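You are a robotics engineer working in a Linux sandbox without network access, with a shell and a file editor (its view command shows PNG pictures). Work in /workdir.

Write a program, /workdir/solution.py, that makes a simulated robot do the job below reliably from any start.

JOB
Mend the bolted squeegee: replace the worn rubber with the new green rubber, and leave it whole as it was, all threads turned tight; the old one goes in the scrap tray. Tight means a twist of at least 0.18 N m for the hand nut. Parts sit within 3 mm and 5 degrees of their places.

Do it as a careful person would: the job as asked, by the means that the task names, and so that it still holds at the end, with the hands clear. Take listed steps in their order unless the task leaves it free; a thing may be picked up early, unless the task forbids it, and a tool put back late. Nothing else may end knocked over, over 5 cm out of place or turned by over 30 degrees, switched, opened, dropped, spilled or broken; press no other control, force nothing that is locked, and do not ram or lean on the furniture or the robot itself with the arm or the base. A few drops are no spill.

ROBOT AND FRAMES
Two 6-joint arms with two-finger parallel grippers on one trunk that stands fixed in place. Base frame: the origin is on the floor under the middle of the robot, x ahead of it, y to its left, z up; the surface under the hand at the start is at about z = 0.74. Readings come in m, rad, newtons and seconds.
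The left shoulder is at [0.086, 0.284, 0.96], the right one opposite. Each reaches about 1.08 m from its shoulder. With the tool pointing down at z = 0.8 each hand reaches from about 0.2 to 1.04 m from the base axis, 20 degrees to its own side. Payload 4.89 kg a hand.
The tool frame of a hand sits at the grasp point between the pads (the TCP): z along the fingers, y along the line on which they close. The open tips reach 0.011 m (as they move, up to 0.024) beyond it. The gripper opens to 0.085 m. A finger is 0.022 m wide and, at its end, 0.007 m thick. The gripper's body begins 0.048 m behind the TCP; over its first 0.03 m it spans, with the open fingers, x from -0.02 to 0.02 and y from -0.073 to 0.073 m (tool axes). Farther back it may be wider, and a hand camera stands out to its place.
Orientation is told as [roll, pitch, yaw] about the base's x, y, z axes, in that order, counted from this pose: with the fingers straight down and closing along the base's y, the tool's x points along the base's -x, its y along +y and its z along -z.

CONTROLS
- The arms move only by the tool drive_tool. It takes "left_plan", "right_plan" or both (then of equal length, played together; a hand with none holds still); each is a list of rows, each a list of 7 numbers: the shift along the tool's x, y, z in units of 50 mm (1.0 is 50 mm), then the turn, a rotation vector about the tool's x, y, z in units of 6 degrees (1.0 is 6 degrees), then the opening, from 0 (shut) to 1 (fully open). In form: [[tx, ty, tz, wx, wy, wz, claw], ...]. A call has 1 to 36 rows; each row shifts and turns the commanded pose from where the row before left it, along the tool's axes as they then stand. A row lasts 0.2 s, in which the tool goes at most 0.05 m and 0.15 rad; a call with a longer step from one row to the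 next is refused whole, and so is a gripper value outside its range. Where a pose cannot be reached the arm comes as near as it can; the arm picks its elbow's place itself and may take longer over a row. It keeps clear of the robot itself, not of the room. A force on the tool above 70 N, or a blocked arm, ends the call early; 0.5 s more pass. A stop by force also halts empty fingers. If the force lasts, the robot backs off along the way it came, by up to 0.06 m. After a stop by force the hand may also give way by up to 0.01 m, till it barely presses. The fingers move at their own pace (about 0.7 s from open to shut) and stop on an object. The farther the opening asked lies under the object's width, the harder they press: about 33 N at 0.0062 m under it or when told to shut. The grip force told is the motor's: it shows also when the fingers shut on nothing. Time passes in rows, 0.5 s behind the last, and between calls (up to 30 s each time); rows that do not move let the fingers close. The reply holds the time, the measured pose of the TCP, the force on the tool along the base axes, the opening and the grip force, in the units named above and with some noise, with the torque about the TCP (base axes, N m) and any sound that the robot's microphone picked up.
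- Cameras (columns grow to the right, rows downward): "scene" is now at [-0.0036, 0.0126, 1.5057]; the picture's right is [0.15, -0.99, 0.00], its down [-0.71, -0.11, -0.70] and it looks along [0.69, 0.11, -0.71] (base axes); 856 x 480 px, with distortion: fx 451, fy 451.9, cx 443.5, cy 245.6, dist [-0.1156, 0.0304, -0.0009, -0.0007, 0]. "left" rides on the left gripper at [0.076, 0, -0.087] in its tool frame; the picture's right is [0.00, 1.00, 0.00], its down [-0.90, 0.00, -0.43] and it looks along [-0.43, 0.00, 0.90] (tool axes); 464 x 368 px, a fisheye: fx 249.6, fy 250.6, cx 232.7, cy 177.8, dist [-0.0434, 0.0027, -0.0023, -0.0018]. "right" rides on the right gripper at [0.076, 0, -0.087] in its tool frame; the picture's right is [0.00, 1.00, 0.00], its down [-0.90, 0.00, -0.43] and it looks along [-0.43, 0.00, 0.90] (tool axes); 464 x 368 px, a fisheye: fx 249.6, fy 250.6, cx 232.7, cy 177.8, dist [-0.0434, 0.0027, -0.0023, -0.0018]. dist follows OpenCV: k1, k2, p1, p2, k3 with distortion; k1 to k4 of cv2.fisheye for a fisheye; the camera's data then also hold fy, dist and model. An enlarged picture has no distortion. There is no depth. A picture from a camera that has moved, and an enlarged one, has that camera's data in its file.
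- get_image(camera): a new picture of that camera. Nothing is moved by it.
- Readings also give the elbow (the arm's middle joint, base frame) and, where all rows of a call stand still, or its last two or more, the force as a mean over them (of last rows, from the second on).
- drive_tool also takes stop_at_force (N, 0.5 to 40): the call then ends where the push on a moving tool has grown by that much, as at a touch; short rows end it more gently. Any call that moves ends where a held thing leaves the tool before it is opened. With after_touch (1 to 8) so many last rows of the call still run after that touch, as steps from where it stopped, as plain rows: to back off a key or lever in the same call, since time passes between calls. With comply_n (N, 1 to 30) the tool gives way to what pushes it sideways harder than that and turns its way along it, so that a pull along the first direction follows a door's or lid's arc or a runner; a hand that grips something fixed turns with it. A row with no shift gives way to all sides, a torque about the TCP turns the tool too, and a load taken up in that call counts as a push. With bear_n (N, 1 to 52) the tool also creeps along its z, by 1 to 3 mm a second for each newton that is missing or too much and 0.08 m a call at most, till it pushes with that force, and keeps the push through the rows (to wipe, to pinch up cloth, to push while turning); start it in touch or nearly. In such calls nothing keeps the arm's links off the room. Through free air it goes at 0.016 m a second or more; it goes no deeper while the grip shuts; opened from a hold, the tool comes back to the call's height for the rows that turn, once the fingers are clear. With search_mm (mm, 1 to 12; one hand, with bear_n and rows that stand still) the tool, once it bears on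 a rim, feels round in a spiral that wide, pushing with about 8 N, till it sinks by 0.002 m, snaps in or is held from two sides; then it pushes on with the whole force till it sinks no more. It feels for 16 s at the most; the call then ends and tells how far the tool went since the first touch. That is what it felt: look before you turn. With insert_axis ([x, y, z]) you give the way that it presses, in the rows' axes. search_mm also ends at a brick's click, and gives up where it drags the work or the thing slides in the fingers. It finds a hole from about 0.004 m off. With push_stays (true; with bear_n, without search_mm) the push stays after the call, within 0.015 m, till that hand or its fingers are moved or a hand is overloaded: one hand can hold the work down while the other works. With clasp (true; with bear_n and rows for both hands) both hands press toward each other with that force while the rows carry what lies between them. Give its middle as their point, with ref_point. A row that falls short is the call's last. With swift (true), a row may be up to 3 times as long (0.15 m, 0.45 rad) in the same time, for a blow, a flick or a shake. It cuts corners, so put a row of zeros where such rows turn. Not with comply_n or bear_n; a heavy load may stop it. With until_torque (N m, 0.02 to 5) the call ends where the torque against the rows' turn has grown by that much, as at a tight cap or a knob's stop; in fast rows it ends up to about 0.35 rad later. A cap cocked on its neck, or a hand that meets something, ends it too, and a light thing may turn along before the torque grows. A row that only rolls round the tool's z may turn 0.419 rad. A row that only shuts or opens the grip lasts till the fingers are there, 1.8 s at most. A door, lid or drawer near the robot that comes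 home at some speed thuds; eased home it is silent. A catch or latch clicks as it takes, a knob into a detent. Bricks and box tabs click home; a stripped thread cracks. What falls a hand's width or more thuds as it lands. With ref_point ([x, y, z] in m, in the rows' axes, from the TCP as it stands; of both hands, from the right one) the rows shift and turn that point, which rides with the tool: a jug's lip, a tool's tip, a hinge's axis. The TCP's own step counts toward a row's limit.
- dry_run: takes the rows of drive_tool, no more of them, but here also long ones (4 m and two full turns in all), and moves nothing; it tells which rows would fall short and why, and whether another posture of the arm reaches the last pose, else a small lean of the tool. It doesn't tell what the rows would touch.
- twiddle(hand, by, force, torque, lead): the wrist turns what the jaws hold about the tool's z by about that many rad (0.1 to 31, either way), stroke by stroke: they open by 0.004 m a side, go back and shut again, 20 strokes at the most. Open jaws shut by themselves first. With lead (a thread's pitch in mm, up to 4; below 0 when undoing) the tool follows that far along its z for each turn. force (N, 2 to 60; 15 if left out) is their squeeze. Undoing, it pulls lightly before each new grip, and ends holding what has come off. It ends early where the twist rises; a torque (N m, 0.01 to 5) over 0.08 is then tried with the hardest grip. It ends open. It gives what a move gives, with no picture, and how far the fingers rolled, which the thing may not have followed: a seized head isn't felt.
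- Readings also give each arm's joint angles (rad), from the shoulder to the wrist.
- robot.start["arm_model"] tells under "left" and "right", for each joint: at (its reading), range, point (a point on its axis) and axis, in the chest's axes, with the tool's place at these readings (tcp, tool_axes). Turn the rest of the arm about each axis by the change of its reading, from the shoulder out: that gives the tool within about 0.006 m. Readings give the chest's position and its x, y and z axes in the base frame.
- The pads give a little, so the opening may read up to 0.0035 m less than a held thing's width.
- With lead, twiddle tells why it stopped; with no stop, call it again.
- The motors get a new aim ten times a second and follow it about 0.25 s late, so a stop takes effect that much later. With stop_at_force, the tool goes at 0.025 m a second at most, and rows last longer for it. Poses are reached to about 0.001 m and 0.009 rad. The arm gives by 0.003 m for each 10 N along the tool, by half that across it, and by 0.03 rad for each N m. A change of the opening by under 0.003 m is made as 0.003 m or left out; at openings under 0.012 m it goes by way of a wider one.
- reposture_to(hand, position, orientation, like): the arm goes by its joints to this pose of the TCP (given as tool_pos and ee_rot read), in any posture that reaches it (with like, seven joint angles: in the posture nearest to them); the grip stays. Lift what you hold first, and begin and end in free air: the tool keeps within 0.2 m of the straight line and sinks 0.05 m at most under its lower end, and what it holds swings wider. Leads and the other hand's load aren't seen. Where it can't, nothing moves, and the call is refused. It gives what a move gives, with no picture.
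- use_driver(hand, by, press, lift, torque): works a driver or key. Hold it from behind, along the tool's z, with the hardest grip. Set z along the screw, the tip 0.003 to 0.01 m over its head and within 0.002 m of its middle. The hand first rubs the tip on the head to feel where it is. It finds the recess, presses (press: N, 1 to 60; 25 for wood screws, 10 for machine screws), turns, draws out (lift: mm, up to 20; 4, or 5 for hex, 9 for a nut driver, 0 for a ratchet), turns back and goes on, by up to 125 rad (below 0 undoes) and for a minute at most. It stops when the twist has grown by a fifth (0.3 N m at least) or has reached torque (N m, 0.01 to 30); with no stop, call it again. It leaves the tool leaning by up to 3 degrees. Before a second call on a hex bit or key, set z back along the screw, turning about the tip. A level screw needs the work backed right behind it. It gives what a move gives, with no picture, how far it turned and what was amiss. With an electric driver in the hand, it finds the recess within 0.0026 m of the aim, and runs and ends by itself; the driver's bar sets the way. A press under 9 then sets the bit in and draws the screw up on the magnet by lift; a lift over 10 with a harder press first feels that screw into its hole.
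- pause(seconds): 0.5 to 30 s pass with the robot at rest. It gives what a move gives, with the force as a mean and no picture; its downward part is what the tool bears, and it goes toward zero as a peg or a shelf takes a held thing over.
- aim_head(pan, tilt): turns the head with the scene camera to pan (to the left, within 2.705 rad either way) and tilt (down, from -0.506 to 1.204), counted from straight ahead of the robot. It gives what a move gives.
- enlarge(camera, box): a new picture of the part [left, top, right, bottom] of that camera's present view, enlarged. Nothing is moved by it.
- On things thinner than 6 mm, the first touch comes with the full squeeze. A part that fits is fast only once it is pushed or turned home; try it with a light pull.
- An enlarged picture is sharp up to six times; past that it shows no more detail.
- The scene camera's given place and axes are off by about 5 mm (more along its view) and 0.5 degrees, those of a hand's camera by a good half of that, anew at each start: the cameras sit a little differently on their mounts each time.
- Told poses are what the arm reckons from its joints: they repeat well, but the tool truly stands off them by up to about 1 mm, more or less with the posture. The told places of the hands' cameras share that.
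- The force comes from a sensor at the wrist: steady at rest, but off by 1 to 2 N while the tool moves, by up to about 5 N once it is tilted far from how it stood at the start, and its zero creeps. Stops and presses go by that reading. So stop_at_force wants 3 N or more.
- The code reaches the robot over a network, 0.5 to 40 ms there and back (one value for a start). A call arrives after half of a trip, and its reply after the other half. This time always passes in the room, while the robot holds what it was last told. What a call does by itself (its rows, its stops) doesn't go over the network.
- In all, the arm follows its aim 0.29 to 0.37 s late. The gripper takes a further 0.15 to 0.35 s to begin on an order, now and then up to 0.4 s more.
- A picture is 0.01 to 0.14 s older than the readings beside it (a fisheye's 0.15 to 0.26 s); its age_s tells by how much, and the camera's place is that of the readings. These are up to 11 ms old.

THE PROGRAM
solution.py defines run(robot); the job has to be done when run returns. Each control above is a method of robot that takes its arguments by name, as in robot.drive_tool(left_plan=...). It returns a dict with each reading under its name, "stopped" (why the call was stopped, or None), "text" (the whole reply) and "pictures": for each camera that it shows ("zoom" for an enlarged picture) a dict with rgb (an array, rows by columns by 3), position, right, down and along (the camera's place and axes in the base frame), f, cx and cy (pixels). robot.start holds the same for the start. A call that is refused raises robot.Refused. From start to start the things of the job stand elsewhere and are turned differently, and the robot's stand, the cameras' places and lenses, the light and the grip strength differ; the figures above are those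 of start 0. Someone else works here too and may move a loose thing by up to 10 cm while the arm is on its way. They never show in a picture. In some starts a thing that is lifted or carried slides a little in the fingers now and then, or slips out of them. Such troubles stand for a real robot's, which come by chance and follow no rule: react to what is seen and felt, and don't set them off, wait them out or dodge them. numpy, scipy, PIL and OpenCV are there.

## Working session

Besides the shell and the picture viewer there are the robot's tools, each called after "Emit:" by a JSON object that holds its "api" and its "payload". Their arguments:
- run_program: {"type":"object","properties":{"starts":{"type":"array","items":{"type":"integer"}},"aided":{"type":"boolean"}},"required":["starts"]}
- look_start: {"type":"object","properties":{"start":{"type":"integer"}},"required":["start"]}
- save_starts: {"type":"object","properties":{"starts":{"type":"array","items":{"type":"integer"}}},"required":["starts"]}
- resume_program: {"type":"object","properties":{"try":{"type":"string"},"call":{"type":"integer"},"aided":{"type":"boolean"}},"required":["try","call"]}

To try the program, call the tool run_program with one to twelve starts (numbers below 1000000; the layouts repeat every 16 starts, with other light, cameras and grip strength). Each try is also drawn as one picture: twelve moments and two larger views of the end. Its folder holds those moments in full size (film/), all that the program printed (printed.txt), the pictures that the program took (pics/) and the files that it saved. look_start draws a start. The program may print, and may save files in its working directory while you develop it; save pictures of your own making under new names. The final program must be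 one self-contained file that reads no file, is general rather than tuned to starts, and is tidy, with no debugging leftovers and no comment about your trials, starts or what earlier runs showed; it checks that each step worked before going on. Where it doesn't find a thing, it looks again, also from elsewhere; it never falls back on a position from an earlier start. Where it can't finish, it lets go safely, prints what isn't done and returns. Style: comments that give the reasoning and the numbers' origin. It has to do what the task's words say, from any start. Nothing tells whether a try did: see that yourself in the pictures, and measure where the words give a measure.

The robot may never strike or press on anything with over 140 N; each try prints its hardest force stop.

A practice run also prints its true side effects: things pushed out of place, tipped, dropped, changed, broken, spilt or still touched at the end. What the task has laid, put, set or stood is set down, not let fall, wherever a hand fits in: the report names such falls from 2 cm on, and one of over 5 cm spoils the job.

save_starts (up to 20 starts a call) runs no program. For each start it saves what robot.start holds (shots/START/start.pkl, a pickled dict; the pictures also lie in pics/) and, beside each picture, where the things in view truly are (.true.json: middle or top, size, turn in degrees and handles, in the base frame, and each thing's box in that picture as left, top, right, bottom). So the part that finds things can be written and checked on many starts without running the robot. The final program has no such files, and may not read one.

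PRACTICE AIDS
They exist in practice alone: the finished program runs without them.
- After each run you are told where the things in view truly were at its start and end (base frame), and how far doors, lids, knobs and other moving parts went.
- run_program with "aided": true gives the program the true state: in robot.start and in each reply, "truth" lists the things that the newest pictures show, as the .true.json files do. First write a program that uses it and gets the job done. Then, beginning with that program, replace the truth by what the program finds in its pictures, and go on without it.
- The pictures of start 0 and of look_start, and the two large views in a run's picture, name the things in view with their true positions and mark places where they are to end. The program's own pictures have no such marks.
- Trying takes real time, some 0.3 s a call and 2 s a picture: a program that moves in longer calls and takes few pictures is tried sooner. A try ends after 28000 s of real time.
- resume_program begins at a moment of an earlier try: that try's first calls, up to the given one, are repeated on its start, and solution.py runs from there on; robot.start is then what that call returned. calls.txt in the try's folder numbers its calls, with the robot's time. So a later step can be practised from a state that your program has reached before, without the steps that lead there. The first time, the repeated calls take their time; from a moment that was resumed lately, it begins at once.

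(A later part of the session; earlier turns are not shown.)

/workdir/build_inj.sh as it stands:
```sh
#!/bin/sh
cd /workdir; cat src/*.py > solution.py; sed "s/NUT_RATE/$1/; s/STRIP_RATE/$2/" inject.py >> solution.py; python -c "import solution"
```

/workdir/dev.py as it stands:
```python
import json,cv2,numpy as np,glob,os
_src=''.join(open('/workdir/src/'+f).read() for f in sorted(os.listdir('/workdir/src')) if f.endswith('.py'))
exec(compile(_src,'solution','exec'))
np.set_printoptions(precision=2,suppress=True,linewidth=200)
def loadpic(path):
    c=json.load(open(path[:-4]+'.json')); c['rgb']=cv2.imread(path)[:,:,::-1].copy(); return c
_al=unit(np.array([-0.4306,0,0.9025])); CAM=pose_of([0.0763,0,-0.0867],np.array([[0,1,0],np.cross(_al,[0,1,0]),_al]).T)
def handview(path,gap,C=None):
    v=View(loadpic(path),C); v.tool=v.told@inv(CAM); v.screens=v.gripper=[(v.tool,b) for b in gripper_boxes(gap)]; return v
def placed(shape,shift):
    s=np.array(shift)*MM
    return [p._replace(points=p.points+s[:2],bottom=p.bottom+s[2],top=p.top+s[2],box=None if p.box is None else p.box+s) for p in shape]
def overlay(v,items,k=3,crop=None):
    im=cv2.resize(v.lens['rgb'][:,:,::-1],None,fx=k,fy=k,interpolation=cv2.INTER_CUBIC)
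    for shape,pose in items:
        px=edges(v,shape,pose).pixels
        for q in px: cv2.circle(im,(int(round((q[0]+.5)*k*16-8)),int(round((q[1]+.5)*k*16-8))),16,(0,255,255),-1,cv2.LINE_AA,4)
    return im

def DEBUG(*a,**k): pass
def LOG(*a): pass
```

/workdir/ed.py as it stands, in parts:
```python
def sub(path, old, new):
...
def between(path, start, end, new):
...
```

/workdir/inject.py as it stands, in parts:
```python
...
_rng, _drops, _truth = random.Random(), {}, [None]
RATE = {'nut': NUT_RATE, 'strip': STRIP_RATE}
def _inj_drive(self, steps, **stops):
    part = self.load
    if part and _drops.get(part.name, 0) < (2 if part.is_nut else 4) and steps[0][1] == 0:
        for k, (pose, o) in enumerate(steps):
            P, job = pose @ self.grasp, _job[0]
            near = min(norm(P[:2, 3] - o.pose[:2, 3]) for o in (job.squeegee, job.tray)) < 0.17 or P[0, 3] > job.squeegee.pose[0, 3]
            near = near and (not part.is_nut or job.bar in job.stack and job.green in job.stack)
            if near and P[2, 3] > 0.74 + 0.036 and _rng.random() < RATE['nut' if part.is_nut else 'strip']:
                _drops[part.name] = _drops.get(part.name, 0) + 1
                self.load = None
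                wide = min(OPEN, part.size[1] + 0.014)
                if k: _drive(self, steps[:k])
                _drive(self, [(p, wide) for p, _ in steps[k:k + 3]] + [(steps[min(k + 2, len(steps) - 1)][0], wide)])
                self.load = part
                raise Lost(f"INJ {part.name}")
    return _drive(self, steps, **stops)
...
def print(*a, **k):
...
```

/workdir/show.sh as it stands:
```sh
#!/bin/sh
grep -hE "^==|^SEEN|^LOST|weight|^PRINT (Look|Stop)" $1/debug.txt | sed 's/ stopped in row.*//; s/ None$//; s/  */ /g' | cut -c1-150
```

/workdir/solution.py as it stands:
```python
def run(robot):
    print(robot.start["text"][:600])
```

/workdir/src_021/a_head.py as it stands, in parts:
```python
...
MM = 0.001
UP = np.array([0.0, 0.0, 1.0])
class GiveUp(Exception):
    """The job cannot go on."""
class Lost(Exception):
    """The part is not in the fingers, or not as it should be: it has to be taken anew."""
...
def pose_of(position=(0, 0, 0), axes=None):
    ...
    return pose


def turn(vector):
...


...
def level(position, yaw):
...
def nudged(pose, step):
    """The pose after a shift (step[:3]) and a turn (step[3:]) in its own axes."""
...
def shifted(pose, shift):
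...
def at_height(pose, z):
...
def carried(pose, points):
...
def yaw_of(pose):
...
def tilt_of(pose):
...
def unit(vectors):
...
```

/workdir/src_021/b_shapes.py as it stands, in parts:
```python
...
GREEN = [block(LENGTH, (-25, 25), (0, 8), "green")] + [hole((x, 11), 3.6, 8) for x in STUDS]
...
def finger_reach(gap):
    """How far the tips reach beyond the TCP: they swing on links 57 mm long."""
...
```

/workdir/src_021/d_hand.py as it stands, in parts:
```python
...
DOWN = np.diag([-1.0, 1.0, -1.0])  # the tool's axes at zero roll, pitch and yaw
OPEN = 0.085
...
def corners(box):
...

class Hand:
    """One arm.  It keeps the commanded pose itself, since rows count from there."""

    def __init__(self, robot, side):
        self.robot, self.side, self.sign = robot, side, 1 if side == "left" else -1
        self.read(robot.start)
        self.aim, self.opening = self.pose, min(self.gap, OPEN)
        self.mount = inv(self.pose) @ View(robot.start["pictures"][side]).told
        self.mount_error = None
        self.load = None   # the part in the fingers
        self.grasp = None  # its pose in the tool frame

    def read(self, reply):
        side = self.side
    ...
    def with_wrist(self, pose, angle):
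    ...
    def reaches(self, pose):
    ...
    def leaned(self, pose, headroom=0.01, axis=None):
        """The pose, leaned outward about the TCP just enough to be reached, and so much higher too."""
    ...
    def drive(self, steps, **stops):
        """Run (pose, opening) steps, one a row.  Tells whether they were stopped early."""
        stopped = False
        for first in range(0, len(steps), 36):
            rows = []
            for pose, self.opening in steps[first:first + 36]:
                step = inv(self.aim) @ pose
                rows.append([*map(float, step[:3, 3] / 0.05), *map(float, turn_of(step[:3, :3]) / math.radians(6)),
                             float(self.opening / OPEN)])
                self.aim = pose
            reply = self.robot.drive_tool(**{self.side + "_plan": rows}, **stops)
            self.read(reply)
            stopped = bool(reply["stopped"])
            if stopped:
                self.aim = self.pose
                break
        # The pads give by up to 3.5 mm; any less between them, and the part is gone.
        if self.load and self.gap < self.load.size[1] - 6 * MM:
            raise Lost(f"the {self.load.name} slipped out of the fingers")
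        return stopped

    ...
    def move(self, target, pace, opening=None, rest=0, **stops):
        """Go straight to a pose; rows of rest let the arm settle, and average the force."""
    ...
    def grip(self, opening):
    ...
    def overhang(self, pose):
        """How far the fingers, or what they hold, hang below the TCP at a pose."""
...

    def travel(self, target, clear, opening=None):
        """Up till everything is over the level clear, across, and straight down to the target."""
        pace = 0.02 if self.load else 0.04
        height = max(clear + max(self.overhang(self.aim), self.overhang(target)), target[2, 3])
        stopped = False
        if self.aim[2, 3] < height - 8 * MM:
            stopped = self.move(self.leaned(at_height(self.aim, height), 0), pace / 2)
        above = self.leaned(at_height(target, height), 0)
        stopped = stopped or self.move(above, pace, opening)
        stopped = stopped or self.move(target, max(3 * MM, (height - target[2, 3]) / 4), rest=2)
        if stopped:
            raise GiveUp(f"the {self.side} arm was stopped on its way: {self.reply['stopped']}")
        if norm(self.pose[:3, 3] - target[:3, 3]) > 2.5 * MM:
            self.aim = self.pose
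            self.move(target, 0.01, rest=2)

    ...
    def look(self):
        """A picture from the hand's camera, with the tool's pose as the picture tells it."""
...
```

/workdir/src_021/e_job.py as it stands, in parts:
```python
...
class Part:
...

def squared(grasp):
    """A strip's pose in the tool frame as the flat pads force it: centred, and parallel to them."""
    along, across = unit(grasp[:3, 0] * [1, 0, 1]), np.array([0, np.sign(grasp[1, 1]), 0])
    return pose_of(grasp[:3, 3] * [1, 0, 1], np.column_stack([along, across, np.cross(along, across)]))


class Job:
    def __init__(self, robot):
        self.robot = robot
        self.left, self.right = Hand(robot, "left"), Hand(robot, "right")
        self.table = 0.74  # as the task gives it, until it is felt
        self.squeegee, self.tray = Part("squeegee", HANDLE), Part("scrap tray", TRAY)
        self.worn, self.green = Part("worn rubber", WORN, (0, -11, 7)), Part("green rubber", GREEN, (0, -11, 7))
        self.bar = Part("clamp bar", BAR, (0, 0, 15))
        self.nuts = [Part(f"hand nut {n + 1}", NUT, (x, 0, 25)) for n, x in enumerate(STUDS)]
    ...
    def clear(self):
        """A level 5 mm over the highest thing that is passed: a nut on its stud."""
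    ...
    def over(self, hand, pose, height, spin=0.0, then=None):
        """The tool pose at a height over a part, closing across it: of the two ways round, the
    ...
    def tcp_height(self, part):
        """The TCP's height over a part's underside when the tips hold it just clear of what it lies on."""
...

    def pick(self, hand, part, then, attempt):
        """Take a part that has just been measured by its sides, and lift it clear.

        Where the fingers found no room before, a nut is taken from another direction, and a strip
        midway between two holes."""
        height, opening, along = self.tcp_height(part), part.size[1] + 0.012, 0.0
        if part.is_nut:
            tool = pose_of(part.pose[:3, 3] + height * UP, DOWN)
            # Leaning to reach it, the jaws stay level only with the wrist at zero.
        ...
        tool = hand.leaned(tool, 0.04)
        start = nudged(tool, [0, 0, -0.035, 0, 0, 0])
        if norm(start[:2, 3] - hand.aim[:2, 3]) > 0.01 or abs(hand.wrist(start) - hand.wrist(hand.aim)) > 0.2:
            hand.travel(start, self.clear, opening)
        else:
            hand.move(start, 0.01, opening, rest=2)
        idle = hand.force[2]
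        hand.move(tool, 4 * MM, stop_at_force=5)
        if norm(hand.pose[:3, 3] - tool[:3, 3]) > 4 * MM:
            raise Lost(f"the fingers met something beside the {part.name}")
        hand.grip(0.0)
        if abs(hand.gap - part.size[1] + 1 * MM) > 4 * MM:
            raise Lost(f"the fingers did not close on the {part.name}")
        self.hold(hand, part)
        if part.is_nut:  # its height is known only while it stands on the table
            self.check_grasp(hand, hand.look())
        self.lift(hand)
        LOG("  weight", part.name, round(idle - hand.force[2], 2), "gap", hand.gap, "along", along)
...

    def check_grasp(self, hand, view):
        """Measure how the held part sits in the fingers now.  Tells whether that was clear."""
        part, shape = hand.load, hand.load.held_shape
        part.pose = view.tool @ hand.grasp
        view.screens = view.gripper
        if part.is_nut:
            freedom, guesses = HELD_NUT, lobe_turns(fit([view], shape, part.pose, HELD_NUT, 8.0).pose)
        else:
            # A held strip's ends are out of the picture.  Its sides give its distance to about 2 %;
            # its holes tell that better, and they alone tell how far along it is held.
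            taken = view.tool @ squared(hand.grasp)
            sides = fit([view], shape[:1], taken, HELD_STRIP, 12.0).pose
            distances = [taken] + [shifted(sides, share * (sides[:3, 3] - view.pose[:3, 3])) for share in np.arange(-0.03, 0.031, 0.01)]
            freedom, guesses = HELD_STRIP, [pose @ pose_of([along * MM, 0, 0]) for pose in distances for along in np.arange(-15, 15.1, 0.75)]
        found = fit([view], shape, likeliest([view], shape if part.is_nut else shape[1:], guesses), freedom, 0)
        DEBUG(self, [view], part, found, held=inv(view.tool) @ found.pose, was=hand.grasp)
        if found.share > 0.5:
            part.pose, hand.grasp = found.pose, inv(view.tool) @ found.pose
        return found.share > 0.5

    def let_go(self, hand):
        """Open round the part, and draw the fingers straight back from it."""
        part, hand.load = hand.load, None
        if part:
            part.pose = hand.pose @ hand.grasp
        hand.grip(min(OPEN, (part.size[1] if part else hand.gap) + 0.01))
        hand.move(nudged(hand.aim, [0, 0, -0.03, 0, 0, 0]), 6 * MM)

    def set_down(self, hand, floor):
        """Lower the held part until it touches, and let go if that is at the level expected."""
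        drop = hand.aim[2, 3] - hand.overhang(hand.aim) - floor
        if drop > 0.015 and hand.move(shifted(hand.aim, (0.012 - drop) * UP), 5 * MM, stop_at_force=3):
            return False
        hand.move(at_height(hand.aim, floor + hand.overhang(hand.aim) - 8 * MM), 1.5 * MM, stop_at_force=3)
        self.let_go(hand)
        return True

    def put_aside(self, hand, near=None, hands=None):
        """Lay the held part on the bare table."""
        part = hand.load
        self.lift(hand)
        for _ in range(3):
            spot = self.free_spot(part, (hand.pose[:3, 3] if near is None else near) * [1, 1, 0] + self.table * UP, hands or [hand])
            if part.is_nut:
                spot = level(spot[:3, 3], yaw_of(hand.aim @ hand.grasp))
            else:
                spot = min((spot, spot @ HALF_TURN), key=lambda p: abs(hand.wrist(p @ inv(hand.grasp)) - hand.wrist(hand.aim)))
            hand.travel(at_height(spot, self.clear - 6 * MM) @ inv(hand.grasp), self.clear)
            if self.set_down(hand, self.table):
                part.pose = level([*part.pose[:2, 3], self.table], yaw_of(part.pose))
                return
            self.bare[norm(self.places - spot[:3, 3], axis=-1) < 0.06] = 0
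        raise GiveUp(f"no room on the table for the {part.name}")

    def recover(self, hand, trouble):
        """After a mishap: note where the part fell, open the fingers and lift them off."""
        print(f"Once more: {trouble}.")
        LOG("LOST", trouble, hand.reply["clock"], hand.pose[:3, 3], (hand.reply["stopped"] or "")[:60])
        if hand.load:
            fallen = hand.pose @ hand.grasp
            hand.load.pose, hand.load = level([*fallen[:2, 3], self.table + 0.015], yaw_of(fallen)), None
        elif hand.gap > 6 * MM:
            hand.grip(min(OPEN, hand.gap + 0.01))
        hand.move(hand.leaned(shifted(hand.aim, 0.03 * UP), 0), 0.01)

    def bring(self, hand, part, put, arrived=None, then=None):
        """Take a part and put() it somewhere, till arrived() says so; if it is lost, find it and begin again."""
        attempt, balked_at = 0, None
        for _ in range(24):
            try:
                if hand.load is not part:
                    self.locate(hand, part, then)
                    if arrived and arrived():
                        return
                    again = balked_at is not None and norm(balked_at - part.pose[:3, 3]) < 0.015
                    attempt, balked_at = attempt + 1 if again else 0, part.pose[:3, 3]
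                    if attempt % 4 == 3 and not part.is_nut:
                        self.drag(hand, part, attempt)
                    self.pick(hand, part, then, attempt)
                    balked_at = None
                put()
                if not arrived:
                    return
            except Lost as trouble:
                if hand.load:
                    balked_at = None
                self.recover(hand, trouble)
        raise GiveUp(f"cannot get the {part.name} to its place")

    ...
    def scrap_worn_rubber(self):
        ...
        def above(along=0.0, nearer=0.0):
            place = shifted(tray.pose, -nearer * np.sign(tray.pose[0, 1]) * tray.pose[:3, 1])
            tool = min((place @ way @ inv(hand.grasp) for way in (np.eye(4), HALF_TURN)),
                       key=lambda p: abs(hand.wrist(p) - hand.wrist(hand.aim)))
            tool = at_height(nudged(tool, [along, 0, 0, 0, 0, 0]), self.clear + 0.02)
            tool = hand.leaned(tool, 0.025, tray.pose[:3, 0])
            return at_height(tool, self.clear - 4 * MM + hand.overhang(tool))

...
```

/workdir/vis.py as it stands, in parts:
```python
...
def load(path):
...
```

```bash
cd /workdir && python - <<'E'
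from ed import *
# ---- hand
sub('d','''class Hand:
    """One arm.''','''def uprighted(tool):
    """The tool's pose, tilted 24 degrees at most: any more, and the wrist comes near the table."""
    axis = np.cross(tool[:3, 2], -UP)
    return pose_of(tool[:3, 3], turn(max(0.0, tilt_of(tool) - 0.42) * unit(axis)) @ tool[:3, :3])


class Hand:
    """One arm.''')
sub('d','''        self.grasp = None  # its pose in the tool frame
''','''        self.grasp = None  # its pose in the tool frame
        self.width = None  # the gap at which the fingers shut on it
''')
sub('d','''        # The pads give by up to 3.5 mm; any less between them, and the part is gone.
        if self.load and self.gap < self.load.size[1] - 6 * MM:''','''        # The pads give by up to 3.5 mm, and a part that was taken askew settles a little.
        if self.load and self.gap < 0.8 * self.width - 2 * MM:''')
sub('d','''    def travel(self, target, clear, opening=None):''','''    def hanging(self, pose, z):
        """The pose, raised or lowered till the lowest of the fingers and what they hold is at a level."""
        return at_height(pose, z + self.overhang(pose))

    def travel(self, target, clear, opening=None):''')

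# ---- job
between('e','def squared(grasp):','class Job:','''def squared(grasp, by_edge=False):
    """A strip's pose in the tool frame as the flat pads force it: between them, and parallel to them."""
    along, pads = unit(grasp[:3, 0] * [1, 0, 1]), np.array([0, np.sign(grasp[1, 2 if by_edge else 1]), 0])
    across = np.cross(pads, along) if by_edge else pads
    return pose_of(grasp[:3, 3] * [1, 0, 1], np.column_stack([along, across, np.cross(along, across)]))


''')
between('e','    def pick(self, hand, part, then, attempt):','    def check_grasp(','''    def strip_grip(self, hand, part, then, along, by_edge):
        """The tool's pose and opening for a strip, so far along it: by its sides, or by its upper edge."""
        section, facing = part.box * [0, 1, 1] + [along, 0, 0], part.pose
        if by_edge:
            upper = np.sign(part.pose[2, 1])
            section[:, 1] = upper * (part.size[1] / 2 - np.array([0.016, 0]))
            facing = nudged(facing, [0, 0, 0, -upper * math.pi / 2, 0, 0])
        tool = uprighted(self.over(hand, facing, 0.0, then=then))
        _, across, deep = carried(inv(tool) @ part.pose, corners(section)).T
        opening = np.ptp(across) + 0.012
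        tool = nudged(tool, [tool[:3, 0] @ (carried(part.pose, section.mean(axis=0)) - tool[:3, 3]), across.mean(),
                             deep.max() - self.tcp_height(part), 0, 0, 0])
        # With the tool tilted, the lower finger would reach the table first.
        tips = carried(tool, [[0, side * (opening / 2 + 7 * MM), finger_reach(opening)] for side in (-1, 1)])
        return nudged(tool, [0, 0, min(0.0, tips[:, 2].min() - self.table - MM), 0, 0, 0]), opening

    def pick(self, hand, part, then, attempt):
        """Take a part that has just been measured, and lift it clear.

        Where the fingers found no room before, a nut is taken from another direction, and a strip midway
        between two holes.  A strip that leans steeply on something is pinched by its upper edge."""
        askew = tilt_of(part.pose) > 0.06
        if part.is_nut:
            tool, opening = pose_of(part.pose[:3, 3] + self.tcp_height(part) * UP, DOWN), part.size[1] + 0.012
            # Leaning to reach it, the jaws stay level only with the wrist at zero.
            wrist = hand.wrist(hand.aim) if hand.reaches(shifted(tool, 0.04 * UP)) else 0.0
            tool = hand.with_wrist(tool, wrist - math.copysign(0.6 * (attempt % 5), wrist))
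        else:
            along = (0.0, 0.037, -0.037)[attempt % 4]
            by_edge = abs(math.asin(part.pose[2, 1])) > (0.6 if attempt % 3 else 1.0)
            tool, opening = self.strip_grip(hand, part, then, along, by_edge)
            askew = askew or along
        tool = hand.leaned(tool, 0.04)
        start = nudged(tool, [0, 0, -0.05 if askew else -0.035, 0, 0, 0])
        if norm(start[:2, 3] - hand.aim[:2, 3]) > 0.01 or abs(hand.wrist(start) - hand.wrist(hand.aim)) > 0.2:
            hand.travel(start, self.clear + 0.015 * bool(askew), opening)
        else:
            hand.move(start, 0.01, opening, rest=2)
        idle = hand.force[2]
        hand.move(tool, 4 * MM, stop_at_force=5)
        if norm(hand.pose[:3, 3] - tool[:3, 3]) > 3 * MM:
            raise Lost(f"the fingers met something beside the {part.name}")
        hand.grip(0.0)
        narrowest = part.size[2] - 3 * MM if askew and not part.is_nut else part.size[1] - 5 * MM
        if not narrowest < hand.gap < part.size[1] + 3 * MM:
            raise Lost(f"the fingers did not close on the {part.name}")
        self.hold(hand, part)
        if part.is_nut:  # its height is known only while it stands on the table
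            self.check_grasp(hand, hand.look())
        taken_at = hand.aim
        self.lift(hand)
        LOG("  weight", part.name, round(idle - hand.force[2], 2), "gap", hand.gap, "attempt", attempt)
        # No part weighs over 2 N, and the reading is good to about 1 N.
        if idle - hand.force[2] > 4.5:
            hand.move(taken_at, 3 * MM, stop_at_force=10)
            self.let_go(hand)
            raise Lost(f"the {part.name} is caught on something")
        if askew:
            self.put_aside(hand)
            raise Lost(f"the {part.name} was laid flat, to be taken squarely")
        if not part.is_nut:
            self.check_grasp(hand, hand.look())

    def drag(self, hand, part, attempt):
        """Slide a strip that leaves the fingers no room away from its nearest neighbour, with shut fingers
        pressed on its top: sideways on the table, else lengthwise; if that does nothing, the other way."""
        on_table = carried(part.pose, corners(part.box))[:, 2].min() < self.table + 5 * MM
        away = min(((part.pose - other.pose)[:3, 3] for other in self.parts if other is not part and other not in self.stack), key=norm)
        way = unit(part.pose[:3, 1 if on_table else 0] * [1, 1, 0])
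        way *= math.copysign(0.03 if on_table else 0.045, way @ away) * (1 if attempt % 8 == 3 else -1)
        top = level(carried(part.pose, part.size[2] * UP), yaw_of(part.pose))
        tool = hand.leaned(self.over(hand, top, finger_reach(0)))
        hand.travel(shifted(tool, 0.025 * UP), self.clear + 0.015, 0.0)
        hand.move(shifted(tool, -8 * MM * UP), 1.5 * MM, stop_at_force=4)
        hand.move(shifted(hand.aim, -2.5 * MM * UP), 3 * MM)  # about 8 N, by the arm's give
        hand.move(shifted(hand.aim, way), 4 * MM, stop_at_force=15)
        raise Lost(f"the {part.name} was slid aside, to make room for the fingers")

    def hold(self, hand, part):
        """Note that the fingers have shut on a part, which centres it between them."""
        grasp = inv(hand.pose) @ part.pose
        hand.load, hand.width = part, hand.gap
        hand.grasp = shifted(grasp, [0, -grasp[1, 3], 0]) if part.is_nut else squared(grasp, hand.gap < 0.6 * part.size[1])
        if part in self.stack:
            self.stack.remove(part)

    def lift(self, hand):
        """Slowly and straight up, levelling the part, so that it comes off the studs without catching."""
        held = hand.aim @ hand.grasp
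        tool = hand.leaned(uprighted(level(held[:3, 3], yaw_of(held)) @ inv(hand.grasp)), 0)
        hand.move(hand.leaned(hand.hanging(tool, max(hand.aim[2, 3] - hand.overhang(hand.aim), self.clear)), 0), 3 * MM, rest=2)

''')
sub('e','''        hand.move(at_height(hand.aim, floor + hand.overhang(hand.aim) - 8 * MM), 1.5 * MM, stop_at_force=3)''','''        hand.move(hand.hanging(hand.aim, floor - 8 * MM), 1.5 * MM, stop_at_force=3)''')
sub('e','''            hand.travel(at_height(spot, self.clear - 6 * MM) @ inv(hand.grasp), self.clear)''','''            hand.travel(hand.hanging(uprighted(spot @ inv(hand.grasp)), self.clear - 6 * MM), self.clear)''')
sub('e','''            return at_height(tool, self.clear - 4 * MM + hand.overhang(tool))''','''            return hand.hanging(tool, self.clear - 4 * MM)''')
between('e','    def recover(self, hand, trouble):','    def bring(','''    def recover(self, hand, trouble):
        """After a mishap: note where the part fell, open the fingers and lift them off."""
        print(f"Once more: {trouble}.")
        LOG("LOST", trouble, hand.reply["clock"], hand.pose[:3, 3], (hand.reply["stopped"] or "")[:60])
        if hand.load:
            fallen = hand.pose @ hand.grasp
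            hand.load.pose, hand.load = level([*fallen[:2, 3], self.table + 0.015], yaw_of(fallen)), None
            hand.grip(0.0)
            if hand.gap > 4 * MM:  # it has only tipped over between the fingers
                hand.move(hand.hanging(hand.aim, self.table), 3 * MM, stop_at_force=3)
        if hand.gap > 4 * MM:
            hand.grip(min(OPEN, hand.gap + 0.01))
        hand.move(hand.leaned(shifted(hand.aim, 0.03 * UP), 0), 0.01)

''')
sub('e','''        hand.grip(min(OPEN, (part.size[1] if part else hand.gap) + 0.01))''','''        hand.grip(min(OPEN, hand.gap + 0.012))''')
E
grep -n "hand.load" src/e_job.py | cut -c1-140
```

```text
150:            if not hand.load:
153:        above = pose_of(near + (0.1 if hand.load else 0.18) * UP, DOWN)
166:            if hand.load:
167:                hand.load.pose = view.tool @ hand.grasp
358:        hand.load, hand.width = part, hand.gap
371:        part, shape = hand.load, hand.load.held_shape
391:        part, hand.load = hand.load, None
408:        part = hand.load
427:        if hand.load:
429:            hand.load.pose, hand.load = level([*fallen[:2, 3], self.table + 0.015], yaw_of(fallen)), None
442:                if hand.load is not part:
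456:                if hand.load:
536:        hand.load = None
649:        hand.load = None
712:                    if hand.load:
715:                    if hand.load:
```

```bash
cd /workdir && python - <<'E'
from ed import *
sub('e','''            askew = askew or along
''','''            askew = askew or along != 0
''')
sub('e','self.clear + 0.015 * bool(askew)','self.clear + 0.015 * askew')
sub('e','''        if norm(hand.pose[:3, 3] - tool[:3, 3]) > 3 * MM:
            raise Lost(f"the fingers met''','''        if norm(hand.pose[:3, 3] - tool[:3, 3]) > 4 * MM:
            raise Lost(f"the fingers met''')
sub('d','''        if self.load and self.gap < 0.8 * self.width - 2 * MM:''','''        if self.load and (self.gap < 0.8 * self.width - 2 * MM or "left the tool" in (self.reply["stopped"] or "")):''')
s=open('inject.py').read()
s=s.replace("(2 if part.is_nut else 4)","(2 if part.is_nut else 3 if 'worn' in part.name else 5) and self.reply['clock'] < 1900")
if 'CUT' not in s:
    s+='''
_steps = Job.steps
if not RATE['nut']: Job.steps = lambda self: _steps(self)[:8]  # CUT
_read = Hand.read
def _inj_read(self, reply):
    _read(self, reply)
    t = reply.get('stopped') or ''
    if t and 'as much as was asked' not in t and 'torque' not in t: LOG("PRINT Stop!", reply['clock'], t[:110])
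    if reply['clock'] > 2400 and not _drops.get('cut'):
        _drops['cut'] = 1; raise GiveUp("practice time is up")
Hand.read = _inj_read
'''
open('inject.py','w').write(s)
E
./build_inj.sh 0 0.12; cat > t20.py <<'E'
from dev import *
class H(Hand):
    def __init__(s): s.sign=1; s.aim=pose_of([.7,.2,.9],DOWN); s.load=None
h=H(); job=Job.__new__(Job); job.table=0.74
g=Part('g',GREEN)
for roll,edge in ((0,0),(20,0),(36,0),(-44,0),(-44,1),(59,1)):
    r=math.radians(roll)
    g.pose=nudged(level([.75,.1,.74+25*MM*abs(math.sin(r))],-1.5),[0,0,0,r,0,0])
    tool,op=job.strip_grip(h,g,None,0.037,edge)
    F=inv(level([.75,.1,.74],-1.5))
    print(roll,edge,'open',round(op*1000,1),'tilt',round(math.degrees(tilt_of(tool))),'tips',carried(F@tool,[[0,s*op/2,finger_reach(op)] for s in(-1,1)])*1000)
    print('    sec',carried(F@g.pose,corners(g.box))[:4,1:].ravel()*1000)
    h.load=g;h.grasp=squared(inv(tool)@g.pose,edge); t=uprighted(level([.75,.1,.8],-1.5)@inv(h.grasp)); P=t@h.grasp
    print('    lay roll',round(math.degrees(math.asin(P[2,1]))),'up',P[2,2].round(2),'overhang',round(h.overhang(t)*1000,1)); h.load=None
E
python t20.py
```

```text
0 0 open 62.0 tilt 0 tips [[ 37.   -31.     4.02]
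 [ 37.    31.     4.02]]
    sec [-25.   0. -25.   8.  25.   0.  25.   8.]
    lay roll 0 up 1.0 overhang 22.5
20 0 open 62.0 tilt 20 tips [[ 37.   -31.08   3.29]
 [ 37.    27.18  24.5 ]]
    sec [-23.49  -0.   -26.23   7.52  23.49  17.1   20.76  24.62]
    lay roll 0 up 1.0 overhang 24.1
36 0 open 62.6 tilt 24 tips [[ 37.   -30.21   3.58]
 [ 37.    26.93  29.09]]
    sec [-20.23   0.   -24.93   6.47  20.23  29.39  15.52  35.86]
    lay roll 0 up 1.0 overhang 22.5
-44 0 open 61.7 tilt 24 tips [[ 37.   -27.25  28.7 ]
 [ 37.    29.12   3.52]]
    sec [-17.98  34.73 -12.43  40.49  17.98   0.    23.54   5.75]
    lay roll 0 up 1.0 overhang 22.5
-44 1 open 25.4 tilt 24 tips [[ 37.   -16.85  17.49]
 [ 37.     6.34  27.84]]
    sec [-17.98  34.73 -12.43  40.49  17.98   0.    23.54   5.75]
    lay roll -66 up 0.41 overhang 50.9
59 1 open 21.9 tilt 24 tips [[37.   -8.72 33.42]
 [37.   11.25 24.5 ]]
    sec [-12.88  -0.   -19.73   4.12  12.88  42.86   6.02  46.98]
    lay roll 66 up 0.41 overhang 51.5
```

Emit:
{"api": "run_program", "payload": {"starts": [1,3,5,7,10,14], "aided": true}}

```text
start 1: the program ran to its end; ended at 1305 s after 729 calls; force stops 0; side effects: none; picture: runs/027_start1/film.png
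truly, at the start (base frame, m): squeegee handle middle [0.904, 0.218, 0.758], turned -98.0 degrees; green rubber middle [0.911, 0.569, 0.765], turned -123.0 degrees; clamp bar middle [0.876, 0.222, 0.76], turned -98.0 degrees; hand nut middle [0.886, 0.297, 0.773], turned -98.0 degrees; hand nut middle [0.876, 0.222, 0.773], turned -98.0 degrees; hand nut middle [0.866, 0.148, 0.773], turned -98.0 degrees; worn rubber middle [0.865, 0.224, 0.751], turned -98.0 degrees; scrap tray top [0.97, -0.127, 0.744], turned -90.0 degrees; spares board middle [0.911, 0.569, 0.75], turned -123.0 degrees; scrap tray middle [0.97, -0.127, 0.755], turned -90.0 degrees
truly, at the end (base frame, m): squeegee handle middle [0.922, 0.214, 0.758], turned -103.0 degrees; green rubber middle [0.884, 0.223, 0.751], turned -103.0 degrees; clamp bar middle [0.894, 0.221, 0.76], turned -103.0 degrees; hand nut middle [0.757, 0.375, 0.748], turned 68.0 degrees; hand nut middle [0.769, 0.221, 0.748], turned 64.0 degrees; hand nut middle [0.839, 0.052, 0.748], turned 64.0 degrees; worn rubber middle [0.978, -0.129, 0.748], turned -90.0 degrees; scrap tray top [0.972, -0.127, 0.744], turned -90.0 degrees; squeegee leaflet middle [1.153, 0.232, 0.873], turned -92.0 degrees; folded teal t-shirt middle [0.755, -0.529, 0.792], turned -90.0 degrees; folded teal t-shirt middle [0.762, -0.523, 0.771], turned -89.0 degrees; folded teal t-shirt middle [0.754, -0.531, 0.75], turned -91.0 degrees; spares board middle [0.911, 0.569, 0.75], turned -123.0 degrees; scrap tray middle [0.972, -0.127, 0.755], turned -90.0 degrees
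The squeegee is mended.

start 3: the program ran to its end; ended at 957 s after 526 calls; force stops 0; side effects: none; picture: runs/027_start3/film.png
truly, at the start (base frame, m): squeegee handle middle [0.915, 0.25, 0.758], turned -73.0 degrees; green rubber middle [0.872, 0.538, 0.765], turned -72.0 degrees; clamp bar middle [0.887, 0.242, 0.76], turned -73.0 degrees; hand nut middle [0.865, 0.313, 0.773], turned -73.0 degrees; hand nut middle [0.887, 0.242, 0.773], turned -73.0 degrees; hand nut middle [0.909, 0.17, 0.773], turned -73.0 degrees; worn rubber middle [0.877, 0.238, 0.751], turned -73.0 degrees; scrap tray top [0.886, -0.069, 0.744], turned -101.0 degrees; spares board middle [0.872, 0.538, 0.75], turned -72.0 degrees; scrap tray middle [0.886, -0.069, 0.755], turned -101.0 degrees
truly, at the end (base frame, m): squeegee handle middle [0.923, 0.254, 0.758], turned -71.0 degrees; green rubber middle [0.885, 0.242, 0.751], turned -71.0 degrees; clamp bar middle [0.897, 0.245, 0.76], turned -71.0 degrees; hand nut middle [0.761, 0.29, 0.748], turned 94.0 degrees; hand nut middle [0.78, 0.209, 0.748], turned 91.0 degrees; hand nut middle [0.79, 0.13, 0.748], turned 90.0 degrees; worn rubber middle [0.884, -0.071, 0.748], turned -100.0 degrees; scrap tray top [0.886, -0.069, 0.744], turned -101.0 degrees; squeegee leaflet middle [1.127, 0.245, 0.873], turned -90.0 degrees; folded teal t-shirt middle [0.705, -0.529, 0.792], turned -90.0 degrees; folded teal t-shirt middle [0.712, -0.523, 0.771], turned -89.0 degrees; folded teal t-shirt middle [0.704, -0.531, 0.75], turned -91.0 degrees; spares board middle [0.873, 0.538, 0.75], turned -71.0 degrees; scrap tray middle [0.886, -0.069, 0.755], turned -101.0 degrees
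The squeegee is mended.

start 5: the program ran to its end; ended at 1252 s after 690 calls; force stops 1, the hardest at 70 N; side effects: none; picture: runs/027_start5/film.png
truly, at the start (base frame, m): squeegee handle middle [0.697, 0.201, 0.758], turned -136.0 degrees; green rubber middle [0.834, 0.498, 0.765], turned -76.0 degrees; clamp bar middle [0.677, 0.222, 0.76], turned -136.0 degrees; hand nut middle [0.731, 0.274, 0.773], turned -136.0 degrees; hand nut middle [0.677, 0.222, 0.773], turned -136.0 degrees; hand nut middle [0.623, 0.17, 0.773], turned -136.0 degrees; worn rubber middle [0.669, 0.23, 0.751], turned -136.0 degrees; scrap tray top [0.835, -0.116, 0.744], turned -88.0 degrees; scrap tray middle [0.835, -0.116, 0.755], turned -88.0 degrees
truly, at the end (base frame, m): squeegee handle middle [0.683, 0.213, 0.758], turned -134.0 degrees; green rubber middle [0.654, 0.241, 0.751], turned -134.0 degrees; clamp bar middle [0.662, 0.232, 0.76], turned -134.0 degrees; hand nut middle [0.65, 0.359, 0.748], turned 31.0 degrees; hand nut middle [0.58, 0.281, 0.748], turned 5.0 degrees; hand nut middle [0.551, 0.08, 0.748], turned 21.0 degrees; worn rubber middle [0.835, -0.12, 0.748], turned -88.0 degrees; scrap tray top [0.835, -0.116, 0.744], turned -88.0 degrees; folded teal t-shirt middle [0.655, -0.529, 0.792], turned -90.0 degrees; folded teal t-shirt middle [0.662, -0.523, 0.771], turned -89.0 degrees; folded teal t-shirt middle [0.654, -0.531, 0.75], turned -91.0 degrees; spares board middle [0.838, 0.499, 0.75], turned -76.0 degrees; scrap tray middle [0.835, -0.116, 0.755], turned -88.0 degrees; squeegee leaflet middle [1.061, 0.095, 0.873], turned -91.0 degrees
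The squeegee is mended.

start 7: the program ran to its end; ended at 1073 s after 594 calls; force stops 1, the hardest at 70 N; side effects: none; picture: runs/027_start7/film.png
truly, at the start (base frame, m): squeegee handle middle [0.837, 0.044, 0.758], turned -109.0 degrees; green rubber middle [0.908, 0.365, 0.765], turned -87.0 degrees; clamp bar middle [0.81, 0.053, 0.76], turned -109.0 degrees; hand nut middle [0.834, 0.124, 0.773], turned -109.0 degrees; hand nut middle [0.81, 0.053, 0.773], turned -109.0 degrees; hand nut middle [0.786, -0.018, 0.773], turned -109.0 degrees; worn rubber middle [0.8, 0.057, 0.751], turned -109.0 degrees; scrap tray top [0.982, -0.309, 0.744], turned -83.0 degrees; scrap tray middle [0.982, -0.309, 0.755], turned -83.0 degrees; folded teal t-shirt middle [0.755, -0.679, 0.792], turned -90.0 degrees
truly, at the end (base frame, m): squeegee handle middle [0.885, 0.033, 0.758], turned -110.0 degrees; green rubber middle [0.848, 0.047, 0.751], turned 70.0 degrees; clamp bar middle [0.858, 0.043, 0.76], turned -110.0 degrees; hand nut middle [0.741, 0.197, 0.748], turned 13.0 degrees; hand nut middle [0.701, 0.079, 0.748], turned 55.0 degrees; hand nut middle [0.729, -0.111, 0.748], turned 59.0 degrees; worn rubber middle [0.983, -0.314, 0.748], turned -83.0 degrees; scrap tray top [0.982, -0.309, 0.744], turned -83.0 degrees; squeegee leaflet middle [1.166, 0.063, 0.873], turned -88.0 degrees; spares board middle [0.927, 0.37, 0.75], turned -81.0 degrees; folded teal t-shirt middle [0.755, -0.679, 0.792], turned -90.0 degrees; folded teal t-shirt middle [0.762, -0.673, 0.771], turned -89.0 degrees; folded teal t-shirt middle [0.754, -0.681, 0.75], turned -91.0 degrees; scrap tray middle [0.982, -0.309, 0.755], turned -83.0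 degrees
The squeegee is mended.

start 10: the program ran to its end; ended at 1020 s after 548 calls; force stops 0; side effects: none; picture: runs/027_start10/film.png
truly, at the start (base frame, m): squeegee handle middle [0.783, 0.102, 0.758], turned -86.0 degrees; green rubber middle [0.952, 0.454, 0.765], turned -115.0 degrees; clamp bar middle [0.754, 0.1, 0.76], turned -86.0 degrees; hand nut middle [0.749, 0.175, 0.773], turned -86.0 degrees; hand nut middle [0.754, 0.1, 0.773], turned -86.0 degrees; hand nut middle [0.76, 0.025, 0.773], turned -86.0 degrees; worn rubber middle [0.743, 0.099, 0.751], turned -86.0 degrees; scrap tray top [0.926, -0.225, 0.744], turned -99.0 degrees
truly, at the end (base frame, m): squeegee handle middle [0.778, 0.1, 0.758], turned -85.0 degrees; green rubber middle [0.739, 0.096, 0.751], turned -85.0 degrees; clamp bar middle [0.749, 0.097, 0.76], turned -85.0 degrees; hand nut middle [0.75, 0.27, 0.748], turned 82.0 degrees; hand nut middle [0.65, 0.101, 0.748], turned 78.0 degrees; hand nut middle [0.759, -0.079, 0.748], turned 74.0 degrees; worn rubber middle [0.925, -0.229, 0.748], turned -99.0 degrees; scrap tray top [0.926, -0.225, 0.744], turned -99.0 degrees; folded teal t-shirt middle [0.755, -0.629, 0.792], turned -90.0 degrees; folded teal t-shirt middle [0.762, -0.623, 0.771], turned -89.0 degrees; folded teal t-shirt middle [0.754, -0.631, 0.75], turned -91.0 degrees; scrap tray middle [0.926, -0.225, 0.755], turned -99.0 degrees; spares board middle [0.952, 0.454, 0.75], turned -115.0 degrees; squeegee leaflet middle [1.189, 0.115, 0.873], turned -91.0 degrees
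The squeegee is mended.

start 14: the program ran to its end; ended at 1146 s after 656 calls; force stops 0; side effects: none; picture: runs/027_start14/film.png
truly, at the start (base frame, m): squeegee handle middle [0.888, 0.199, 0.758], turned -85.0 degrees; green rubber middle [0.805, 0.475, 0.765], turned -87.0 degrees; clamp bar middle [0.86, 0.197, 0.76], turned -85.0 degrees; hand nut middle [0.854, 0.272, 0.773], turned -85.0 degrees; hand nut middle [0.86, 0.197, 0.773], turned -85.0 degrees; hand nut middle [0.866, 0.122, 0.773], turned -85.0 degrees; worn rubber middle [0.849, 0.196, 0.751], turned -85.0 degrees; scrap tray top [0.843, -0.104, 0.744], turned -95.0 degrees; spares board middle [0.805, 0.475, 0.75], turned -87.0 degrees; scrap tray middle [0.843, -0.104, 0.755], turned -95.0 degrees
truly, at the end (base frame, m): squeegee handle middle [0.893, 0.204, 0.758], turned -84.0 degrees; green rubber middle [0.854, 0.2, 0.751], turned -85.0 degrees; clamp bar middle [0.864, 0.201, 0.76], turned -84.0 degrees; hand nut middle [0.775, 0.252, 0.748], turned 60.0 degrees; hand nut middle [0.76, 0.19, 0.748], turned 81.0 degrees; hand nut middle [0.759, 0.11, 0.748], turned 82.0 degrees; worn rubber middle [0.844, -0.105, 0.748], turned -95.0 degrees; scrap tray top [0.844, -0.103, 0.744], turned -95.0 degrees; squeegee leaflet middle [1.088, 0.211, 0.873], turned -89.0 degrees; folded teal t-shirt middle [0.655, -0.529, 0.792], turned -90.0 degrees; folded teal t-shirt middle [0.662, -0.523, 0.771], turned -89.0 degrees; folded teal t-shirt middle [0.654, -0.531, 0.75], turned -91.0 degrees; spares board middle [0.805, 0.475, 0.75], turned -87.0 degrees; scrap tray middle [0.844, -0.103, 0.755], turned -95.0 degrees
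The squeegee is mended.
```

```bash
cd /workdir; for s in 5 7; do echo "#### $s"; ./show.sh runs/027_start$s | sed -n '/worn rubber in/,$p' | sed 's/ rubber//; s/the fingers //; s/| off.*true/t/' | grep -v "INJ\|weight.*attempt 0" | cut -c1-130; done
```

```text
#### 5
== put the worn in the scrap tray 621.5
SEEN worn rel [-0. -8. 26.] 0 pitch 0 roll 17 t tilt 17 fit 108
SEEN worn rel [ -0. -21. 26.] 1 pitch 0 roll 32 t tilt 31 fit 118
SEEN worn rel [ -0. -32. 25.] 1 pitch 0 roll 40 t tilt 39 fit 128
LOST the worn was laid flat, to be taken squarely 735.7 [0.47 0.25 0.8 ] 
SEEN worn rel [ 125. -166. 0.] 45 pitch 0 roll 0 t tilt 0 fit 130
SEEN worn rel [238. 189. 0.] 45 pitch 0 roll 0 t tilt 0 fit 135
SEEN worn rel [126. 355. 4.] 47 pitch 0 roll 0 t tilt 0 fit 141
== put on the green 785.1
SEEN green rel [-308. -87. 20.] 60 pitch 0 roll 0 t tilt 0 fit 153
SEEN green rel [-308. -87. 20.] 60 pitch 0 roll 0 t tilt 0 fit 154
SEEN green rel [-303. -86. 20.] 59 pitch 0 roll 0 t tilt 0 fit 166
SEEN green rel [-246. -76. 17.] 56 pitch -2 roll 30 t tilt 30 fit 178
SEEN green rel [-243. -90. 12.] 60 pitch 0 roll 29 t tilt 29 fit 189
PRINT Stop! 1045.5
LOST did not close on the green 1045.5 [0.78 0.45 0.78]
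SEEN green rel [-240. -92. 7.] 60 pitch 0 roll 18 t tilt 18 fit 199
SEEN green rel [-237. -92. 6.] 62 pitch 0 roll 14 t tilt 14 fit 209
LOST the green was laid flat, to be taken squarely 1115.2 [0.7 0.55 0.79] 
SEEN green rel [-249. -219. 0.] 46 pitch 0 roll 0 t tilt 0 fit 211
SEEN green rel [ -0. -11. 7.] 0 pitch 0 roll 0 t tilt 0 fit 218
== put on the clamp bar 1174.7
SEEN clamp bar rel [-109. -342. 0.] 44 pitch 0 roll 0 t tilt 0 fit 221
PRINT Stop! 1194.2
LOST the clamp bar slipped out of 1194.2 [0.49 0.55 0.81]
SEEN clamp bar rel [-107. -344. 0.] 44 pitch 0 roll 0 t tilt 0 fit 232
SEEN clamp bar rel [ 1. 0. 15.] 0 pitch 0 roll 0 t tilt 0 fit 236
#### 7
== put the worn in the scrap tray 492.7
SEEN worn rel [ 0. -10. 6.] 0 pitch 0 roll 4 t tilt 0 fit 47
SEEN worn rel [-0. -9. 18.] 1 pitch 1 roll 15 t tilt 12 fit 57
SEEN worn rel [ 0. -8. 21.] 0 pitch 0 roll 61 t tilt 60 fit 66
LOST the worn is caught on something 597.5 [0.82 0.05 0.82] 
SEEN worn rel [ 1. -10. 23.] 0 pitch 0 roll 58 t tilt 58 fit 75
 weight worn 1.75 gap 0.0077 attempt 1
LOST the worn was laid flat, to be taken squarely 639.3 [ 0.68 -0.13 0.82] 
SEEN worn rel [180. -96. 0.] 16 pitch 0 roll 0 t tilt 0 fit 86
SEEN worn rel [ 238. -127. 0.] 15 pitch 0 roll 0 t tilt 0 fit 91
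SEEN worn rel [314. 259. 5.] 22 pitch 0 roll 0 t tilt 0 fit 94
== put on the green 685.6
SEEN green rel [-324. 10. 20.] 19 pitch 0 roll 0 t tilt 0 fit 106
SEEN green rel [-128. -9. 18.] 8 pitch 0 roll 48 t tilt 48 fit 117
PRINT Stop! 833.8
SEEN green rel [-127. -15. 0.] -173 pitch 0 roll 0 t tilt 180 fit 130
SEEN green rel [-69. -13. 23.] 98 pitch 12 roll 0 t tilt 168 fit 141
SEEN green rel [-62. -4. 24.] 94 pitch 13 roll 0 t tilt 167 fit 151
SEEN green rel [-67. -0. 24.] 94 pitch 13 roll 0 t tilt 167 fit 161
LOST the green was laid flat, to be taken squarely 966.8 [0.83 0.33 0.79] 
SEEN green rel [-269. -56. 0.] -165 pitch 0 roll 0 t tilt 180 fit 163
SEEN green rel [ -1. -11. 7.] 0 pitch 0 roll 0 t tilt 180 fit 170
== put on the clamp bar 1023.1
SEEN clamp bar rel [-130. -277. 0.] 20 pitch 0 roll 0 t tilt 0 fit 173
SEEN clamp bar rel [-0. 0. 14.] 0 pitch 0 roll 0 t tilt 0 fit 177
```

```bash
cd /workdir && for s in 1 3 10 14; do echo "#### $s"; ./show.sh runs/027_start$s | sed -n '/take off the clamp/,$p' | sed 's/ rubber//; s/the fingers //; s/| off.*true/t/' | grep -v "INJ\|weight.*attempt 0\|pitch 0 roll 0" | cut -c1-110; done
```

```text
#### 1
== take off the clamp bar 356.2
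LOST met something beside the clamp bar 440.7 [0.83 0.27 0.77]
LOST met something beside the clamp bar 461.5 [0.82 0.23 0.77]
LOST met something beside the clamp bar 482.2 [0.83 0.3 0.78]
LOST the clamp bar was slid aside, to make room for 508.2 [0.86 0.26 0.77] 
LOST met something beside the clamp bar 527.2 [0.85 0.26 0.78]
LOST met something beside the clamp bar 547.7 [0.84 0.23 0.78]
LOST met something beside the clamp bar 568.3 [0.86 0.3 0.78]
LOST the clamp bar was slid aside, to make room for 593.9 [0.82 0.27 0.77] 
== put the worn in the scrap tray 682.5
LOST met something beside the worn 808.9 [ 0.88 -0.18 0.79]
LOST met something beside the worn 831.5 [ 0.88 -0.21 0.78]
LOST met something beside the worn 855.6 [ 0.88 -0.14 0.79]
LOST the worn was slid aside, to make room for 884.3 [ 0.85 -0.17 0.77] 
== put on the green 723.8
SEEN green rel [-130. -29. 8.] -8 pitch -3 roll 7 t tilt 7 fit 218
SEEN green rel [-130. -29. 7.] -8 pitch -3 roll 6 t tilt 7 fit 228
LOST the green was laid flat, to be taken squarely 1192.0 [0.67 0.21 0.79] 
== put on the clamp bar 1252.9
#### 3
== take off the clamp bar 361.7
== put the worn in the scrap tray 393.4
SEEN worn rel [ 1. -6. 25.] 1 pitch 0 roll 15 t tilt 14 fit 61
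LOST the worn was laid flat, to be taken squarely 497.6 [0.66 0.2 0.8 ] 
== put on the green 540.7
SEEN green rel [-141. 32. 18.] 2 pitch 1 roll 28 t tilt 28 fit 95
SEEN green rel [-143. 27. 28.] 2 pitch 2 roll -14 t tilt 14 fit 106
SEEN green rel [-143. 31. 17.] 5 pitch 2 roll 28 t tilt 29 fit 116
SEEN green rel [-142. 32. 18.] 4 pitch 2 roll 29 t tilt 29 fit 126
SEEN green rel [-143. 32. 17.] 4 pitch 2 roll 28 t tilt 28 fit 136
LOST the green was laid flat, to be taken squarely 833.9 [0.64 0.39 0.79] 
== put on the clamp bar 898.6
PRINT Looking for the clamp bar.
#### 10
== take off the clamp bar 367.2
== put the worn in the scrap tray 514.4
PRINT Looking for the scrap tray.
== put on the green 590.4
SEEN green rel [-211. 146. 11.] -19 pitch -5 roll 1 t tilt 6 fit 106
SEEN green rel [-212. 148. 11.] -18 pitch -5 roll 1 t tilt 6 fit 116
SEEN green rel [-213. 151. 11.] -19 pitch -5 roll 1 t tilt 6 fit 126
SEEN green rel [-217. 149. 11.] -19 pitch -5 roll 1 t tilt 6 fit 136
== put on the clamp bar 967.4
#### 14
== take off the clamp bar 363.9
PRINT Stop! 447.4
SEEN clamp bar rel [-30. -27. 13.] -2 pitch 0 roll 13 t tilt 12 fit 42
== put the worn in the scrap tray 537.4
LOST met something beside the worn 728.1 [ 0.75 -0.15 0.79]
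LOST met something beside the worn 750.0 [ 0.75 -0.18 0.79]
LOST met something beside the worn 771.9 [ 0.76 -0.11 0.79]
LOST the worn was slid aside, to make room for 799.9 [ 0.72 -0.14 0.77] 
== put on the green 576.7
SEEN green rel [-89. -19. 21.] -2 pitch -3 roll 38 t tilt 38 fit 150
SEEN green rel [-89. -17. 22.] -4 pitch -3 roll 42 t tilt 42 fit 160
== put on the clamp bar 1090.8
```

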